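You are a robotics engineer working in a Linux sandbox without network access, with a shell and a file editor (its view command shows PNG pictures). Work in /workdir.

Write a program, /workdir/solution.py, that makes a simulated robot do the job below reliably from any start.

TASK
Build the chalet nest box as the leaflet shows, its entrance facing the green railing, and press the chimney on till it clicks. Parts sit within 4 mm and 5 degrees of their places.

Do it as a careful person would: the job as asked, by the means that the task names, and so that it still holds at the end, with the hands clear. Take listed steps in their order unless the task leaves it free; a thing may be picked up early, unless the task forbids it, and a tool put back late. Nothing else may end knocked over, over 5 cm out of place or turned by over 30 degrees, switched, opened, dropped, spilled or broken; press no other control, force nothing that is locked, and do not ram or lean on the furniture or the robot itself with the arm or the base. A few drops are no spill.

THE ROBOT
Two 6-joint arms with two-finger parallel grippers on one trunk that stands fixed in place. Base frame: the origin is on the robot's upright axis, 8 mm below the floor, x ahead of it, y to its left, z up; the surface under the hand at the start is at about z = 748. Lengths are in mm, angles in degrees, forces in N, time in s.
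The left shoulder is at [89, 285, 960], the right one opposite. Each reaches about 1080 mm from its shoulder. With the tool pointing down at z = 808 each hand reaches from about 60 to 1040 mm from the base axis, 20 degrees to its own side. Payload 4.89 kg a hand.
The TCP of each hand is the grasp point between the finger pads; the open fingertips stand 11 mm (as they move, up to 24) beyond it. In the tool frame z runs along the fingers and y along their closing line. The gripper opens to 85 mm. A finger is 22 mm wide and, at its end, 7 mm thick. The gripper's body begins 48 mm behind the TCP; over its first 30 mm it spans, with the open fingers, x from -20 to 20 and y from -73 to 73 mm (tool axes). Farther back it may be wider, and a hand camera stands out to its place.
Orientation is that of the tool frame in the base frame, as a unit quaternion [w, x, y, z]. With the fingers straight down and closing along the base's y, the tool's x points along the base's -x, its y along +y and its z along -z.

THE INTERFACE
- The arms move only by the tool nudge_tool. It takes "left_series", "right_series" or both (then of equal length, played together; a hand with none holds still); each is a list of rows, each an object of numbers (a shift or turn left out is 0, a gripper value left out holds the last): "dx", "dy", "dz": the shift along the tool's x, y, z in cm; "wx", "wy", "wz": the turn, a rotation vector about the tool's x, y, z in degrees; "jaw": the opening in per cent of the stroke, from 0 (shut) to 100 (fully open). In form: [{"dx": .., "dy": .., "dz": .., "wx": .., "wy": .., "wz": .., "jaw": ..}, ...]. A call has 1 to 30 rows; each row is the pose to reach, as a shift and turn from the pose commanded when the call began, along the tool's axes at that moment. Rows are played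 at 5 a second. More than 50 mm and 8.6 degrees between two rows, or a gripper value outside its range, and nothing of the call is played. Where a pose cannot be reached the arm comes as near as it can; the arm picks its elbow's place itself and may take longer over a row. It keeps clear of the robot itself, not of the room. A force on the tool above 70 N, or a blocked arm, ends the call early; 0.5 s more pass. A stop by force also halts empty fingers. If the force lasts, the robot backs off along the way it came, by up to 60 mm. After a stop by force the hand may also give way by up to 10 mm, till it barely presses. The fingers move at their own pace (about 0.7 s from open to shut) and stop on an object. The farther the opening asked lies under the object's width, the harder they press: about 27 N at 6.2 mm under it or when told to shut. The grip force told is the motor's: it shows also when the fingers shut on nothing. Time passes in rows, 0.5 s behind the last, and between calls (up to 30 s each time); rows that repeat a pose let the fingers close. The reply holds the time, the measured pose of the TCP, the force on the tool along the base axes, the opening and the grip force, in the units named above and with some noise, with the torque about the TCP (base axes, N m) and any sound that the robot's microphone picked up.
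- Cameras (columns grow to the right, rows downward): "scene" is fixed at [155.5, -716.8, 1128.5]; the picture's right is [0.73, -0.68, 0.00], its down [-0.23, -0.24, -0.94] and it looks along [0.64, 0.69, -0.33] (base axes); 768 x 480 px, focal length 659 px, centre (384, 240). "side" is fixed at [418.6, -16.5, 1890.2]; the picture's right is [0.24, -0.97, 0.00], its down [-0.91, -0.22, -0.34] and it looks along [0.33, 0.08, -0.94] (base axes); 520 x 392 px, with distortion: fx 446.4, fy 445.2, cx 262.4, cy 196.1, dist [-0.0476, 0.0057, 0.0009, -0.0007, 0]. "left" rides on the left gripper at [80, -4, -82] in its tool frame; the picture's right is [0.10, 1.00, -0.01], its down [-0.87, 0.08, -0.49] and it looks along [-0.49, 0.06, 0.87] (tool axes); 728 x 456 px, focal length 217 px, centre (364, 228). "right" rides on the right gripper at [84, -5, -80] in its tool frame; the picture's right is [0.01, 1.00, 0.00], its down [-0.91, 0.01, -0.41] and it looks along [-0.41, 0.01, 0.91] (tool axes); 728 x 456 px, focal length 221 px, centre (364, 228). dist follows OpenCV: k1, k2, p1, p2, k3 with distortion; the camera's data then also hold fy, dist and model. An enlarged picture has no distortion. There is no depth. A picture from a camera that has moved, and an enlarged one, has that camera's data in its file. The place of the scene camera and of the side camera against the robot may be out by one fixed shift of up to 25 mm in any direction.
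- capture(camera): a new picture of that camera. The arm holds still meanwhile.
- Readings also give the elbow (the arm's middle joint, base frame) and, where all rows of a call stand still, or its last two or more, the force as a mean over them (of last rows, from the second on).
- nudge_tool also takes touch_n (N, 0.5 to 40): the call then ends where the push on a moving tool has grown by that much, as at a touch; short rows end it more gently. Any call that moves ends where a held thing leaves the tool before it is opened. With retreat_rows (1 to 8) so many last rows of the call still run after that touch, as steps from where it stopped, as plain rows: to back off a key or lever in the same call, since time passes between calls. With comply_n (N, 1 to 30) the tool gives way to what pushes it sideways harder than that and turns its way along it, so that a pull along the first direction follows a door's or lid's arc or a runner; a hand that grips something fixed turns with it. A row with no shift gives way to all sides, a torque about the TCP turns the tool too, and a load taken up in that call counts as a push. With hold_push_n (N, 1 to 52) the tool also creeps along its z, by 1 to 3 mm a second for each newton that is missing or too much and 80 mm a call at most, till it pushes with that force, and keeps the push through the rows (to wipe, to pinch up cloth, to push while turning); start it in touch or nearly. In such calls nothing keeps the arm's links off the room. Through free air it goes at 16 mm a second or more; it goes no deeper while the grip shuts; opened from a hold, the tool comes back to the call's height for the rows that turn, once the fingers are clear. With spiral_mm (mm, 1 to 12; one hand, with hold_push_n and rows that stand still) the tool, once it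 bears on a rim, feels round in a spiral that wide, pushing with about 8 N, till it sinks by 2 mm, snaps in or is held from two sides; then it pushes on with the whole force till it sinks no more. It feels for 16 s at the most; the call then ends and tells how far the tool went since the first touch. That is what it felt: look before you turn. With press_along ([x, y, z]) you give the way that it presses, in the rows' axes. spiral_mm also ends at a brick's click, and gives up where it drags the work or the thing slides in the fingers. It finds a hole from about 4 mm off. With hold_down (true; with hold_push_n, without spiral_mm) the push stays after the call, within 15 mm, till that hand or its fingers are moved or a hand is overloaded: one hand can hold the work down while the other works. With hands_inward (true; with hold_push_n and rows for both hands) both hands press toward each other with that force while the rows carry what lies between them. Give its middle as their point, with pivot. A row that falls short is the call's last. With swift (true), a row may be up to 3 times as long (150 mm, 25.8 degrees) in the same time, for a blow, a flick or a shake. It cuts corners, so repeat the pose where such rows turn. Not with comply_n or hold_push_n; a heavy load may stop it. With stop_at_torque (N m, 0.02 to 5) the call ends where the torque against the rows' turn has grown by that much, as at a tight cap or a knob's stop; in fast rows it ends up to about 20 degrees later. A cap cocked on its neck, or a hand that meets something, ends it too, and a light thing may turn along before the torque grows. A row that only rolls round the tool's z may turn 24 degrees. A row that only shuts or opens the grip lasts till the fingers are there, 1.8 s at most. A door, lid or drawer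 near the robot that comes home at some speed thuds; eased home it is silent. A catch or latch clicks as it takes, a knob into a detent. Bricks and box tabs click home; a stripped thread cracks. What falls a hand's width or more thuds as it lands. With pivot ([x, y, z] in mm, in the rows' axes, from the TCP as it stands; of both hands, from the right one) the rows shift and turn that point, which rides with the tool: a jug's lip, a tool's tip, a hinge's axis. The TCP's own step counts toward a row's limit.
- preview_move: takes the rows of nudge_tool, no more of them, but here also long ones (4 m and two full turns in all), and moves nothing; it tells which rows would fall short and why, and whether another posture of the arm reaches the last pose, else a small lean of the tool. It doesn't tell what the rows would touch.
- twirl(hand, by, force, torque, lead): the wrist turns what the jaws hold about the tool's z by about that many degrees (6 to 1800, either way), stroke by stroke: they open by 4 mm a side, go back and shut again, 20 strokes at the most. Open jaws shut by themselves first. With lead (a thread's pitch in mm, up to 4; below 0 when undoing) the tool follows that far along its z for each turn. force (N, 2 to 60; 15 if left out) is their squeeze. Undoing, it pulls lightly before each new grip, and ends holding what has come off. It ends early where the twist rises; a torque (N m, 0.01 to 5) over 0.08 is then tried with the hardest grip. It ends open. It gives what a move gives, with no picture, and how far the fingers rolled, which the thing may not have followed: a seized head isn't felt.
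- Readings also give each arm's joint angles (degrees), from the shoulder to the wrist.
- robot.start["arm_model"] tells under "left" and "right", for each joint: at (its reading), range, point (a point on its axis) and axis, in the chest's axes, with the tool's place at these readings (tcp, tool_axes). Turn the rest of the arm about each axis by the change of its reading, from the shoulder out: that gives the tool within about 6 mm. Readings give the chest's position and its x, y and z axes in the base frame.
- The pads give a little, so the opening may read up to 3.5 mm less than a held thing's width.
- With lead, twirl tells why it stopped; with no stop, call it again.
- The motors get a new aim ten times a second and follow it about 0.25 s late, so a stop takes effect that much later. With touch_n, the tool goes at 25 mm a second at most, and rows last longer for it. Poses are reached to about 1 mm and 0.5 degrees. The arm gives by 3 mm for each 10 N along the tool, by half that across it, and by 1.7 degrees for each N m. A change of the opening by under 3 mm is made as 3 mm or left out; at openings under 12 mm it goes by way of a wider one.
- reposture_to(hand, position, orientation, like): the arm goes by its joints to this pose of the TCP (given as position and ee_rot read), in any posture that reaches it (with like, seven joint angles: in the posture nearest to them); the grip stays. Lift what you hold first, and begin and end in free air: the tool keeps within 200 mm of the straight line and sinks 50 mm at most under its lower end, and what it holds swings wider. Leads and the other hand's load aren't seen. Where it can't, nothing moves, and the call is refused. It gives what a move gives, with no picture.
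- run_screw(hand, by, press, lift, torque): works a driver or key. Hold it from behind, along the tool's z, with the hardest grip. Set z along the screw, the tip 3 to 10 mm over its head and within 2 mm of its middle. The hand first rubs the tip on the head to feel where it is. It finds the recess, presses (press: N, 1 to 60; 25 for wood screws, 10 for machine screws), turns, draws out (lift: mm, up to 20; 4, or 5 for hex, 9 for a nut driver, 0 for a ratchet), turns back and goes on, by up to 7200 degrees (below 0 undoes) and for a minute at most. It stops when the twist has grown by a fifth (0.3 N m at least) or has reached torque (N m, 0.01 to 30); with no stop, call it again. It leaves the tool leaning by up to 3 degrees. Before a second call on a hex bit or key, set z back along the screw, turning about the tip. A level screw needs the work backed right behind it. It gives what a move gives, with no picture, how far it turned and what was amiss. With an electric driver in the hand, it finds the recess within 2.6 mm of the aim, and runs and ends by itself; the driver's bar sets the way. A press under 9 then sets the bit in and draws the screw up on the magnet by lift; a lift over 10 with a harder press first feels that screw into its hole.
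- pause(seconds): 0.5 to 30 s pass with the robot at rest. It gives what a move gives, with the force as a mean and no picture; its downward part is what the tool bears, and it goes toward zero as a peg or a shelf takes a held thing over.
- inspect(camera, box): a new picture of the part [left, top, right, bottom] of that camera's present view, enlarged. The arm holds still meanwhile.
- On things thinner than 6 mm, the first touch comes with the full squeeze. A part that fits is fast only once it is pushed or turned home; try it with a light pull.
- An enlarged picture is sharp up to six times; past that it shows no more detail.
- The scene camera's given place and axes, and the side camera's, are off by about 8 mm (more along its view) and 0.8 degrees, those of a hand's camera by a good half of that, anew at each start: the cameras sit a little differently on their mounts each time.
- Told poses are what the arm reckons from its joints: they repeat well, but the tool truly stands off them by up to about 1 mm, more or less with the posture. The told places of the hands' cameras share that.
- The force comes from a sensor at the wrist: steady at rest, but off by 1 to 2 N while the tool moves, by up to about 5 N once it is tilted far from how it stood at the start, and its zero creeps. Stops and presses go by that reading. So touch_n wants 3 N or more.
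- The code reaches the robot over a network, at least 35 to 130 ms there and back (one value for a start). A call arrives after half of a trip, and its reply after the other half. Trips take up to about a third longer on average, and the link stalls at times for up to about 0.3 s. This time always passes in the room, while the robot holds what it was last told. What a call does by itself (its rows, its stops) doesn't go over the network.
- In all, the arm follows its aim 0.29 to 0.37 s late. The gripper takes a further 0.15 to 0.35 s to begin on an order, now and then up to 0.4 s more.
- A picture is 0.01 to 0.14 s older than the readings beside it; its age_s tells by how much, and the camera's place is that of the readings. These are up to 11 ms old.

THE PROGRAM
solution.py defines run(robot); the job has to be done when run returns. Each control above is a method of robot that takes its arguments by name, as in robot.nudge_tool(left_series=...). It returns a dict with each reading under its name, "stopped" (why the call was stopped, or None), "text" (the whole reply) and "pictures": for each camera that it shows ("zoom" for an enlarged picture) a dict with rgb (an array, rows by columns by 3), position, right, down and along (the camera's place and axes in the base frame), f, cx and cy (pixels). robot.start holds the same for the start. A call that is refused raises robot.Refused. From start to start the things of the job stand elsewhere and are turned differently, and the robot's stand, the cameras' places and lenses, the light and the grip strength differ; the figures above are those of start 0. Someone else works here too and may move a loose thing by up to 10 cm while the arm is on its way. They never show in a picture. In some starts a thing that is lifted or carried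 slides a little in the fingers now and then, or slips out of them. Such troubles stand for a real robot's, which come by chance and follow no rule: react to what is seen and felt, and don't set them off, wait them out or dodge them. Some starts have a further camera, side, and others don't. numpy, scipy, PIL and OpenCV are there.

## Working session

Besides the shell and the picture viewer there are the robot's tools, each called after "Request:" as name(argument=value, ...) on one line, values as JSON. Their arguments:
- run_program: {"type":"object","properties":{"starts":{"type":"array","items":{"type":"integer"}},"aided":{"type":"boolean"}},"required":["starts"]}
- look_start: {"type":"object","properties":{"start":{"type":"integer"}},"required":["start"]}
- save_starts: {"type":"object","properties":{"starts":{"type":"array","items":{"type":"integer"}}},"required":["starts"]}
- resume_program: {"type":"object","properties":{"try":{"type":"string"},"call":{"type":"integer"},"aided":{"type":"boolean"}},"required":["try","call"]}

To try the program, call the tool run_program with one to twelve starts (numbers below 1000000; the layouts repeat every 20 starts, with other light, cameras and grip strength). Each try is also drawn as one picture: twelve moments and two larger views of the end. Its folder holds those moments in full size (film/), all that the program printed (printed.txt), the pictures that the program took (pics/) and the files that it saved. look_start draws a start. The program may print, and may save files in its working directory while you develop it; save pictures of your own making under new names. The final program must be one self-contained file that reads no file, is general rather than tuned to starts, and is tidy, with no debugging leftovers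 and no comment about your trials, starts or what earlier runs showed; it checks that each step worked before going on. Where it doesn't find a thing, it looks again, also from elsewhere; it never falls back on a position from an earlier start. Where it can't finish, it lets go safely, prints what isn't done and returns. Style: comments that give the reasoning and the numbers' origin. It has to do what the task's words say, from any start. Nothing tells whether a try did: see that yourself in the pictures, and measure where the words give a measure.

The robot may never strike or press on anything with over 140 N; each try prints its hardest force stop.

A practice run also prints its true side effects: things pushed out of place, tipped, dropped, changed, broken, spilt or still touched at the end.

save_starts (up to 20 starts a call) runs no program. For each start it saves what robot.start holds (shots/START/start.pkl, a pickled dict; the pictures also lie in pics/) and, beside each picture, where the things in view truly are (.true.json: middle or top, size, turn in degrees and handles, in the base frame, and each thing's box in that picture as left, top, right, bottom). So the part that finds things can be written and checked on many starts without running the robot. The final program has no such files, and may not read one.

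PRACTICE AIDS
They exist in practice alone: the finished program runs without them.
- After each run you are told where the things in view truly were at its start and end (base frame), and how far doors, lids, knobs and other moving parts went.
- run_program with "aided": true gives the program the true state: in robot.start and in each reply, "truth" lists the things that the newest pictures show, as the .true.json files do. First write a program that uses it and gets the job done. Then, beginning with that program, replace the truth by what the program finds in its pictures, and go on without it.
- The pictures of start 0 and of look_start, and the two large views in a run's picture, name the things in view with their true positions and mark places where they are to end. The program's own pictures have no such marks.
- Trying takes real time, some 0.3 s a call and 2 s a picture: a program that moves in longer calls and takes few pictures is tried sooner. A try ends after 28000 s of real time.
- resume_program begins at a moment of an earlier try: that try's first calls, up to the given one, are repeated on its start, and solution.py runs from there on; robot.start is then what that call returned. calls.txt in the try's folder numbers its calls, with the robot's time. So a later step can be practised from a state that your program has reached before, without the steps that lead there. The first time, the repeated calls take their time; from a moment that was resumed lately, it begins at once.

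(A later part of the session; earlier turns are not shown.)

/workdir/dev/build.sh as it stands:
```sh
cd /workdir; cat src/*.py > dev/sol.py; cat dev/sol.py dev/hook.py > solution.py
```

```bash
cd /workdir && python dev/rp.py 021_15 604 021_18 439 021_24 579 021_31 281 && cat src/60_plans.py
```

```text
# ======================================================================================
# Choosing a hold on a part, and a way through the air
# ======================================================================================

HOVER = 75.0    # a part lifted so far clears the tallest loose part, a 60 mm gable
ABOVE = 24.0    # over the mouth of its joint, a part has room even if it has slid in the fingers
JOINT_DEPTH = {"long log": 20, "short log": 20, "entrance gable": 20, "plain gable": 20,
               "ridge beam": 15, "roof board": PEG_LENGTH, "chimney": TENON}
JOINT_SPAN = {"long log": CORNER_X, "short log": CORNER_Y, "entrance gable": CORNER_Y, "plain gable": CORNER_Y,
              "ridge beam": CORNER_X, "roof board": CORNER_X, "chimney": 0}

# Where the fingers take a part: y of the held strip, its width, heights of the fingertips over
# the part's foot, and places along it.  Logs are held deep, so that they cannot rock; gables
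# above the entrance; boards by the batten; the chimney by its overhanging cap.
ALONG = (0, 20, -20, 36, -36, 52, -52, 68, -68, 84, -84)
LOG_HOLDS = [(0, 14, (15, 27), ALONG)]
GABLE_HOLDS = [(0, 14, (31,), (0, 15, -15)), (0, 14, (14,), (46, -46))]
HOLDS = {"long log": LOG_HOLDS, "short log": LOG_HOLDS, "entrance gable": GABLE_HOLDS, "plain gable": GABLE_HOLDS,
         "ridge beam": [(0, 14, (10, 20), ALONG)], "roof board": [(BATTEN_Y, 14, (10,), (0, 15, -15))],
         "chimney": [(0, 32, (20,), (0,))]}
# A part that has fallen flat is taken by its foot and top: their distance, and places along it.
FLAT_HOLDS = {"long log": (LOG_HEIGHT, ALONG), "short log": (LOG_HEIGHT, ALONG), "ridge beam": (RIDGE_HEIGHT, ALONG),
              "entrance gable": (59.5, (0,)), "plain gable": (59.5, (0,))}
SPARE, LEAST_SPARE = 12.0, 6.0    # the fingers open so much wider than the part
PITCHES = (0, 12, -12, 24, -24, 35, -35, 45, -45, 55, -55, 62, 69)
# Angles by which the fingers may be off the held faces, and the mm per degree that they then open wider.
LEANS = {**dict.fromkeys(HOLDS, ((0, 8, -8, 16, -16, 23, -23), 1.3)), "roof board": ((0, 4, -4, 8, -8, 12, -12), 0.5),
         "chimney": ((0, 8, -8, 16, -16, 24, -24, 32, -32), 0.4)}

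Hold = namedtuple("Hold", "cost tool width")    # the tool's pose in the part's frame
Plan = namedtuple("Plan", "cost arm part hold lean gap")
NO_WAY = 1000.0
HANDY = np.array([520.0, 0.0])    # where both hands reach well


def twists(kind):
    """The turns about its upright after which a part is the same as before."""
    return [turn(z=yaw) for yaw in range(0, 360, {"chimney": 90, "roof board": 360}.get(kind, 180))]


def holds_on(kit, kind, strip, width, heights, places, best=0):
    """Holds on a strip (a frame with y across it).  Pitching the hand over it stretches the reach."""
    width, heights, places = (np.multiply(size, kit.scale) for size in (width, heights, places))
    shape, spheres = kit.shapes[kind], hand_spheres(width + 10)
    for yaw, pitch, height, x in itertools.product(range(0, 360, 90 if kind == "chimney" else 180),
                                                   PITCHES, heights, places[np.abs(places) < shape.high[0]]):
        # The pads' middle, 10 mm behind their 22 mm wide ends, lies so far over their lowest corner.
        rise = 10 * np.cos(np.radians(pitch)) + 11 * np.sin(np.radians(abs(pitch)))
        tool = (kit.scaled(strip) @ shift(x, 0, height + rise) @ turn(z=yaw) @ turn(y=180 + pitch)
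                @ shift(z=10 - fingertip(width)))
        cost = abs(pitch) * (1 + abs(pitch) / 60) + 0.7 * abs(abs(x) - best) + 2 * (height - heights[0])
        if (shape.distance(apply(tool, spheres[:, :3])) > spheres[:, 3]).all():
            yield Hold(cost + 2 * max(abs(x) - 40, 0), tool, width)


@functools.cache
def holds(kit, kind, flat=False):
    """All holds on a part that stands, or that lies flat; the plainest come first."""
    if flat and kind == "chimney":    # on its side or on its cap, it is taken by its shaft
        strips = [(shift(z=14) @ turn(*about) @ shift(z=-14), 28, (12,), (0,), 0)
                  for about in ((90, 0), (-90, 0), (0, 90), (0, -90), (180, 0))]
    elif flat:    # 36 mm off the middle leaves the middle to the other hand
        width, places = FLAT_HOLDS[kind]
        strips = [(shift(0, y, width / 2) @ turn(x=90 * np.sign(y)), width, (3.5, 8), places, 36) for y in THICK]
    else:
        strips = [(shift(y=y), *rest) for y, *rest in HOLDS[kind]]
    return sorted((hold for strip in strips for hold in holds_on(kit, kind, *strip)), key=lambda hold: hold.cost)


def taking(part, hold, lean):
    """The tool's pose, and the way back from there, which is as upright as the held faces allow.

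    Leaning fingers tip a narrow part on its foot's edge as they shut.  At a board they lean
    about the lower fingertip, which has to stay over it; the board turns as it is lifted.
    """
    if part.kind == "chimney":    # it is turned instead, and small enough to be drawn toward the arm
        tool = part.pose @ turn(z=lean) @ hold.tool
        return tool, -tool[:3, 2]
    out, height = (hold.width / 2 + 13, 10) if part.kind == "roof board" else (hold.width / 2, 0)
    pivot = [0, hold.tool[1, 3] - np.sign(lean) * out, height]
    across = (part.pose @ hold.tool)[:3, 1]
    return part.pose @ turned_about(pivot, [lean], hold.tool), unit(UP - across[2] * across)


def access_cost(arm, tool, way, gap, obstacles, held=None):
    """What speaks against coming to this pose in a straight line from tool + way.

    The weights make a millimetre of missing room as bad as 4 degrees of pitch, and keep the
    arm off the ends of its reach and roll, and on its own side, where there is a choice.
    """
    poses = np.array([shift(*way * share) @ tool for share in (0, 0.15, 0.35, 0.65, 1)])
    if not arm.reaches(poses).all():
        return np.inf
    room = arm.clearance(poses, gap, obstacles, held).min()
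    if room < 1.2:
        return np.inf
    return (0.6 * max(arm.stretch(poses).max() - 775, 0) + 4 * max(7 - room, 0) + 20 * max(2.5 - room, 0)
            + 0.6 * max(np.abs(arm.roll(poses)).max() - 130, 0) + 0.02 * abs(arm.roll(tool))
            + 0.03 * abs(tool[1, 3] - arm.base[1]))


def placing_cost(arm, kind, goal, hold, obstacles):
    """What speaks against setting a part so held at the goal, and the goal's easiest twist."""
    way = goal[:3, 2] * (JOINT_DEPTH[kind] + ABOVE)
    return min(((access_cost(arm, goal @ twist @ hold.tool, way, hold.width + SPARE, obstacles), twist)
                for twist in twists(kind)), key=lambda option: option[0])


def hardest_placing(arms, kit, floor, furniture):
    """The cost of the harder roof board with the floor so: at the far slope the hand has to lean back."""
    box = [floor] + [kit.body(kind, floor.pose @ place) for kind, place in kit.steps]
    return max(min(hold.cost + placing_cost(arm, body.kind, body.pose, hold, furniture + box[:i])[0]
                   for hold in holds(kit, body.kind) for arm in arms)
               for i, body in enumerate(box) if body.kind == "roof board")


def plan_transfer(arms, kit, part, goal, obstacles):
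    """The easiest way to take the part up and, if a goal is given, to set it there in that hold."""
    best = Plan(NO_WAY, None, part, None, 0, 0)
    choice = [(hold, LEANS[part.kind]) for hold in holds(kit, part.kind)]
    if goal is None and part.kind != "roof board" and tilt(part.pose) > 30:
        choice += [(hold._replace(cost=hold.cost + 100), ((0,), 0)) for hold in holds(kit, part.kind, flat=True)]
    for (hold, (leans, wider)), arm in itertools.product(choice, arms):
        if (hold.cost >= best.cost or tilt(part.pose @ hold.tool) < 115
                or arm.stretch(part.pose @ hold.tool) > MOST_STRETCH + 110):
            continue    # no lean makes up for that
        placing = 0 if goal is None else placing_cost(arm, part.kind, goal, hold, obstacles)[0]
        for lean, spare in itertools.product(leans, (SPARE, LEAST_SPARE)):
            cost = hold.cost + placing + 4 * abs(lean) + 2.5 * (SPARE - spare)
            if cost < best.cost:
                (tool, way), gap = taking(part, hold, lean), hold.width + spare + wider * abs(lean)
                cost += access_cost(arm, tool, HOVER * way, gap, obstacles)
                if cost < best.cost:
                    best = Plan(cost, arm, part, hold, lean, gap)
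    return best


def pokes(arms, point, obstacles, yaws=(0,)):
    """Ways (cost, arm, tool) to bring the lowest corner of the shut fingertips down to a point."""
    for arm, pitch, yaw in itertools.product(arms, (0, 10, 20, 30, 45), yaws):
        tool = turn(z=heading(point - arm.base)) @ turn(y=180 - pitch) @ turn(z=yaw)
        corners = apply(tool, lattice((-11, 11), (-7, 7), [fingertip(0)]))
        tool = shift(*point - corners[corners[:, 2] < corners[:, 2].min() + 0.1].mean(0)) @ tool
        cost = pitch + access_cost(arm, tool, -HOVER * tool[:3, 2], 0, obstacles)
        if cost < NO_WAY:
            yield cost, arm, tool


def plan_shove(arms, kit, part, table, obstacles):
    """A push (cost, arm, tool, stroke) that slides a wedged or far part to where it can be taken."""
    best = (NO_WAY, None, None, None)
    for length, yaw in itertools.product((40, 80, 130), range(0, 360, 90)):
        way = turn(z=heading(part.pose[:3, 0]) + yaw)[:3, 0]
        moved = part.at(shift(*length * way) @ part.pose)
        swept = np.vstack([apply(part.pose, part.shape.edge) + step * way for step in range(10, length + 1, 10)])
        if (to_table_edge(table, moved.corners) < min(25, to_table_edge(table, part.corners))
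                or min(body.distance(swept).min() for body in obstacles) < -4):
            continue
        # The fingertips come down 20 mm behind it, and low enough to catch a part that lies flat.
        point = part.middle + way * (((part.corners - part.middle) @ way).min() - 20)
        point[2] = part.corners[:, 2].min() + 4
        then = (length / 2 + min(plan_transfer(arms, kit, moved, None, obstacles).cost, NO_WAY / 2)
                - length * way[:2] @ unit(HANDY - part.middle[:2]))
        for cost, arm, tool in pokes(arms, point, obstacles + [part], (0, 45, 90, 135)):
            cost += then + access_cost(arm, tool, (length + 12) * way, 0, obstacles)
            if cost < best[0]:
                best = (cost, arm, tool, (length + 12) * way)
    return best


def plan_handover(giver, taker, kit, spot, obstacles):
    """A pose for the giver and a hold for the taker, both hands leaning 45 degrees toward the part."""
    part = giver.held
    in_part = giver.as_body(smallest=0, grown=4).at(inverse(part.pose))
    spheres = hand_spheres(2 * THICK[1] + 2 * SPARE)
    free = [hold for hold in holds(kit, part.kind)
            if (in_part.distance(apply(hold.tool, spheres[:, :3])) > spheres[:, 3] + 3).all()][:6]
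    facing = np.sign(inverse(part.pose)[1, 2])    # 1 where the giver's fingers point along the part's y
    options = []
    for yaw in range(-60, 61, 20):
        pose = (shift(*spot) @ turn(z=yaw + 90 + 90 * facing * giver.side) @ turn(x=-45 * facing)
                @ shift(*-part.shape.middle))
        tool = pose @ inverse(part.pose)
        cost = access_cost(giver, tool, 0 * UP, giver.gap, obstacles, part) + 0.2 * abs(yaw)
        around = obstacles + [giver.as_body(tool)]
        options += [(cost + hold.cost + access_cost(taker, pose @ hold.tool, HOVER * pose[:3, 2],
                                                    hold.width + 2 * SPARE, around), tool, hold) for hold in free]
    return min(options, key=lambda option: option[0], default=(np.inf, None, None))


class Mouths:
    """Where the two ends of a joint may truly lie, and so where to aim next.

    The pictures tell the joint's place to about 0.7 mm; the parts under its two ends each have
    0.8 mm of play besides.  An end that is aimed within 0.9 mm goes in; rounded edges lead
    some in from twice as far.
    """

    def __init__(self, half_span):
        dice = np.random.default_rng(0)
        self.half_span = half_span
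        self.guesses = 0.7 * dice.standard_t(4, (3000, 1, 2)) + dice.uniform(-0.8, 0.8, (3000, 2, 2)) * (half_span > 0)
        self.belief = np.ones(len(self.guesses))

    def _misses(self, x, y, yaw):
        sway = np.radians(yaw) * self.half_span
        return np.abs(self.guesses - [[x, y - sway], [x, y + sway]]).max(2)

    def next_aim(self, tried, caught):
        """(x, y, yaw) to try, after those ends caught with the part standing as `tried`."""
        misses = self._misses(*tried)
        self.belief *= np.where(np.where(caught, misses > 0.9, misses < 1.8), 1, 0.1).prod(1)
        steps = np.arange(-4, 4.1, 0.4)
        return max(lattice(steps, steps, (0, -0.4, 0.4) if self.half_span else (0,)),
                   key=lambda aim: (self._misses(*aim) < 0.9).all(1) @ self.belief)


def route(arm, goal, gap, obstacles, berth):
    """Poses to the goal that keep clear of everything, by the shortest chain of straight legs."""
    ends = np.array([arm.aim, goal])
    room = arm.clearance(ends, gap, obstacles, arm.held) - 1
    stretch = max(MOST_STRETCH, arm.stretch(ends).max()) + 2

    def free(poses):
        """The way keeps that berth; where an end is tighter, it has to gain it within 200 mm."""
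        away = np.linalg.norm(poses[:, None, :3, 3] - ends[:, :3, 3], axis=2)
        needed = np.minimum((room + berth * away / 200).min(1), berth)
        return (arm.stretch(poses) < stretch) & (arm.clearance(poses, gap, obstacles, arm.held) > needed)

    # Corners lie beside and over the ends, never lower, and not close to the trunk.
    sideways = (-220, -70, 0, 70, 220)
    corners = np.array([shift(*offset) @ pose for end in ends for pose in (end, arm.posed(end[:3, 3], -UP, arm.roll(end)))
                        for offset in lattice(sideways, sideways, (10, 50, 110, 200, 320))])
    corners = np.vstack([ends, corners[free(corners) & (corners[:, 0, 3] > 330)]])
    marks = np.c_[corners[:, :3, 3], 150 * corners[:, :3, 2], 0.5 * arm.roll(corners)]
    distinct = np.r_[0, 1, 2 + np.unique(marks[2:] // 10, axis=0, return_index=True)[1]]
    corners, lengths = corners[distinct], cdist(marks[distinct], marks[distinct]) + 30

    @functools.cache
    def passable(i, j):
        return all(free(arm.way(corners[i], corners[j], *steps)).all() for steps in ((60, 20), (12, 4)))

    for _ in range(600):
        before, chain = dijkstra(lengths, indices=1, return_predecessors=True)[1], [0]
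        while before[chain[-1]] >= 0:
            chain.append(before[chain[-1]])
        legs = list(zip(chain, chain[1:]))
        blocked = [leg for leg in legs if not passable(*leg)]
        if not blocked:
            return np.vstack([arm.way(corners[i], corners[j]) for i, j in legs]) if legs else None
        for i, j in blocked:    # other legs from these corners are then doubtful, too
            lengths[i, j] = lengths[j, i] = np.inf
            lengths[[i, j]] += 25
    return None
```

View /workdir/v/a.jpg

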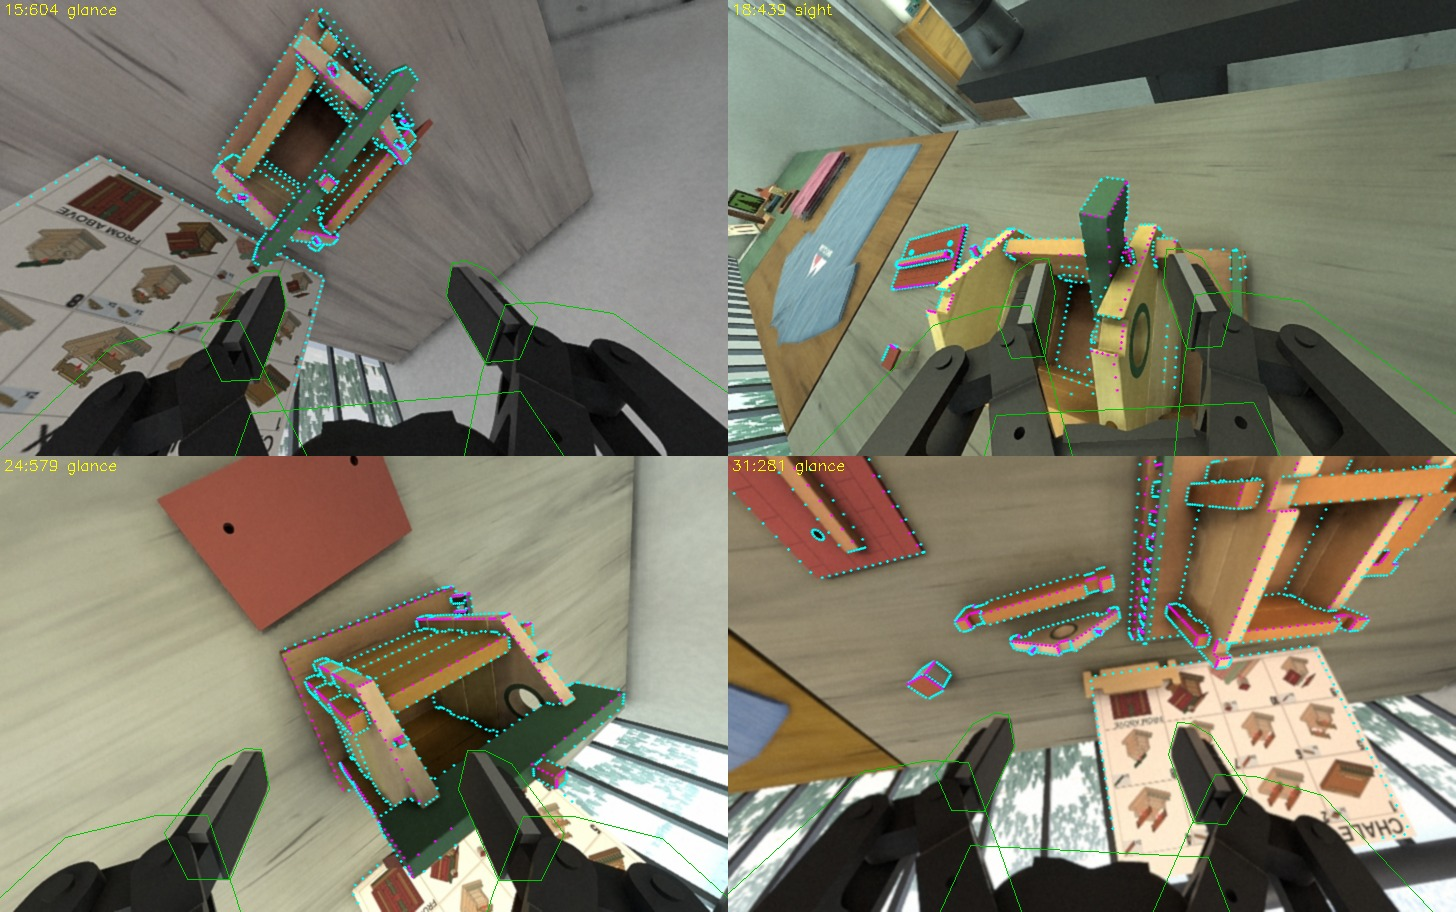

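```bash
cd /workdir && sh dev/build.sh && tail -2 solution.py | cut -c1-100; cat src/50_arms.py
```

```text
def run(robot): _run(_R(robot)); print('END cpu %.0f'%_t.process_time())

# ======================================================================================
# The arms: what they reach, the room they take up, and how they are moved
# ======================================================================================

STROKE = 85.0
MOST_STRETCH = 808.0    # of 817 mm with a straight elbow: 17 degrees of bend are left
MOST_ROLL = 168.0       # the last joint ends at 175 degrees


class Trouble(Exception):
    """A step has not worked.  `spot` is where things may no longer be as they were."""

    def __init__(self, message, spot=None):
        super().__init__(message)
        self.spot = spot


def hand_spheres(gap):
    """Spheres (x, y, z, radius) round the fingers, knuckles, body and camera, in the tool frame."""
    inner, tip = gap / 2, fingertip(gap)
    # Small ones mark a finger's corners: it is 7 mm thick at the tip, 13.5 mm from 7 mm behind it.
    half = [(x, inner + out - 1, tip - back - 1, 1.2) for x in (-10, -3.5, 3.5, 10)
            for out, back in ((2, 0), (7, 0), (13, 7), (13.5, 20), (13.5, 33))]
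    half += [(0, inner + 7, tip - 15, 6.5), (0, inner + 16, tip - 52, 18),
             (0, inner / 2 + 44, tip / 2 - 62, 13), (0, 55, -70, 19), (0, 20, -68, 19)]
    middle = [(0, 0, -120, 42), (0, 0, -160, 42), (0, 0, -200, 45), (-45, 0, -103, 25),
              (55, -4, -105, 15), (92, -4, -95, 28)]
    return np.vstack([half, np.array(half) * [1, -1, 1, 1], middle])


class Arm:
    """One arm.  Its geometry takes single tool poses as well as arrays of them."""

    def __init__(self, robot, hand):
        self.robot, self.hand, self.side = robot, hand, SIDE[hand]
        self.camera = Camera()
        model = robot.start["arm_model"][hand]
        self.base = np.add(robot.start["chest position"], model["point"][0])
        self.reading = robot.start
        self.aim = self.pose    # the pose last commanded, from which rows are counted
        self.held = None        # a body whose pose is given in the tool frame
        self.skew = 0.0         # by how many degrees it may stand askew between the pads
        self.clicks = 0

    # The links' lengths and offsets below are those between the joint axes of the arm model.

    def _wrist(self, poses):
        """The wrist's centre from the base, the axis of shoulder and elbow, and the fifth axis."""
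        wrist = poses[..., :3, 3] - 242 * poses[..., :3, 2] - self.base
        away = np.maximum(np.hypot(wrist[..., 0], wrist[..., 1]), 135)
        azimuth = np.arctan2(wrist[..., 1], wrist[..., 0]) + self.side * np.arcsin(134 / away)
        across = np.stack([-np.sin(azimuth), np.cos(azimuth), 0 * azimuth], -1)
        return wrist, self.side * across, unit(np.cross(poses[..., :3, 2], across))

    def stretch(self, poses):
        """The distance that upper arm and forearm have to span."""
        wrist, outward, fifth = self._wrist(poses)
        return np.linalg.norm(wrist - 100 * fifth + 134 * outward, axis=-1)

    def roll(self, poses):
        fifth = self._wrist(poses)[2]
        return np.degrees(np.arctan2(dot(fifth, poses[..., :3, 1]), -dot(fifth, poses[..., :3, 0])))

    def reaches(self, poses):
        return (self.stretch(poses) < MOST_STRETCH) & (np.abs(self.roll(poses)) < MOST_ROLL)

    def posed(self, position, pointing, roll):
        """The tool's pose from where it points and the angle of the last joint."""
        pose = shift(*position) @ turn(*swing(-UP, pointing)) @ turn(y=180)
        return pose @ turn(z=roll - self.roll(pose))

    def spheres(self, poses, gap):
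        """Centres (poses x spheres x 3) and radii of spheres round hand, wrist and forearm."""
        hand = hand_spheres(gap)
        wrist, outward, fifth = self._wrist(poses)
        knee = wrist - 100 * fifth
        end = knee + 134 * outward
        span = np.linalg.norm(end, axis=-1, keepdims=True)
        along = np.minimum((span ** 2 + 425 ** 2 - 392 ** 2) / (2 * span), 425)
        elbow = (along * end + np.sqrt(425 ** 2 - along ** 2) * np.cross(end, self.side * outward)) / span
        links = [wrist, knee] + [end + share * (elbow - end) for share in np.linspace(0, 1, 6)]
        centres = hand[:, :3] @ poses[:, :3, :3].transpose(0, 2, 1) + poses[:, None, :3, 3]
        return (np.concatenate([centres, np.stack(links, 1) + self.base], 1),
                np.r_[hand[:, 3], 68, 68, 68, 55, 55, 55, 60, 75])

    def clearance(self, poses, gap, obstacles, held=None):
        """The least distance from the obstacles at each of the poses."""
        centres, radii = self.spheres(poses, gap)
        if held is not None:
            points = apply(held.pose, held.shape.edge[::2])
            points = points @ poses[:, :3, :3].transpose(0, 2, 1) + poses[:, None, :3, 3]
            centres, radii = np.concatenate([centres, points], 1), np.r_[radii, np.zeros(points.shape[1])]
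        radii = np.broadcast_to(radii, centres.shape[:2])
        gaps = np.full(radii.shape, 60.0)
        for body in obstacles:
            close = np.linalg.norm(centres - body.middle, axis=2) < body.shape.radius + radii + gaps
            gaps[close] = np.minimum(gaps[close], body.distance(centres[close]) - radii[close])
        return gaps.min(1)

    def as_body(self, pose=None, smallest=5.0, grown=0.0, share=1.0):
        """Cubes round the arm's spheres, of those from a radius on; at a share of 0.65, of their outline."""
        pose = self.pose if pose is None else pose
        centres, radii = self.spheres(pose[None], self.gap)
        cubes = [block(*np.c_[centre - half, centre + half]) for centre, half in
                 zip(apply(inverse(pose), centres[0, radii >= smallest]), share * radii[radii >= smallest] + grown)]
        return Body("arm", Shape(cubes, visible=False), pose)

    def load(self):
        """The held part, in the base frame."""
        return self.held.at(self.pose @ self.held.pose)

    def gripper(self):
        return Body("gripper", gripper_shape(self.gap), self.pose, margin=2.5)

    def way(self, start, goal, step=45.0, angle=8.0):
        """Poses along a straight line, on which the last joint never passes its stop."""
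        rolls = self.roll(start), self.roll(goal)
        count = int(np.linalg.norm(goal[:3, 3] - start[:3, 3]) / step) + 1
        while True:
            poses = np.array([self.posed(blend[:, 3], blend[:, 2], roll) for blend, roll in
                              zip(np.linspace(start[:3], goal[:3], count + 1), np.linspace(*rolls, count + 1))])
            turns = Rotation.from_matrix(poses[1:, :3, :3] @ poses[:-1, :3, :3].transpose(0, 2, 1))
            excess = np.degrees(turns.magnitude().max()) / angle
            if excess <= 1:
                return poses[1:]
            count = int(count * min(excess, 4)) + 1

    @property
    def pose(self):
        turned = Rotation.from_quat(np.roll(self.reading[self.hand + "_ee_rot"], -1))
        return pose_of(self.reading[self.hand + "_position"], turned)

    @property
    def gap(self):
        return self.reading[self.hand + "_finger_gap"]

    @property
    def force(self):
        return np.array(self.reading[self.hand + "_force"])

    @property
    def moment(self):
        """About the TCP, in N mm."""
        return 1000 * np.array(self.reading[self.hand + "_moment"])

    def play(self, poses, gap=None, **options):
        """Go through the poses, a row each.  Returns why the arm stopped early, or None."""
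        for first in range(0, len(poses), 20):    # 20 rows turn by less than 180 degrees
            rows = []
            for pose in poses[first:first + 20]:
                six = as_six(inverse(self.aim) @ pose) / [10, 10, 10, 1, 1, 1]
                rows.append(dict(zip(("dx", "dy", "dz", "wx", "wy", "wz"), six.tolist())))
                if gap is not None:
                    rows[-1]["jaw"] = float(100 * gap / STROKE)
            self.reading = self.robot.nudge_tool(**{self.hand + "_series": rows}, **options)
            stopped = self.reading["stopped"]
            self.clicks += len(re.findall(r"heard.*(snap|click)", self.reading["text"]))
            if self.held and ("left the tool" in (stopped or "") or self.gap < 5):
                part, self.held, self.aim = self.load(), None, self.pose
                raise Trouble(f"the {part.kind} slipped out of the fingers", part.middle)
            if stopped:    # the commanded pose then lies on the line, as far along as the tool got
                line = unit(pose[:3, 3] - self.aim[:3, 3])
                pose = shift(*line * dot(self.pose[:3, 3] - pose[:3, 3], line)) @ pose
            # The joints stick by up to 1 mm and half a degree, which is no error of the aim.
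            miss = as_six(inverse(pose) @ self.pose)
            lost = np.abs(miss / [3, 3, 3, 1.2, 1.2, 1.2]).max() > 1 and np.linalg.norm(self.force) < 10
            self.aim = pose @ motion(miss * (1 if lost else 0.1))
            if stopped:
                return stopped
        return None

    def go(self, goal, step=45.0, gap=None, **options):
        return self.play(self.way(self.aim, goal, step), gap, **options)

    def move(self, goal, step=45.0):
        """Go where nothing should be in the way."""
        if self.go(goal, step):
            raise Trouble(self.reading["stopped"], self.pose[:3, 3])

    def grip(self, gap):
        self.play([self.aim], gap)
```

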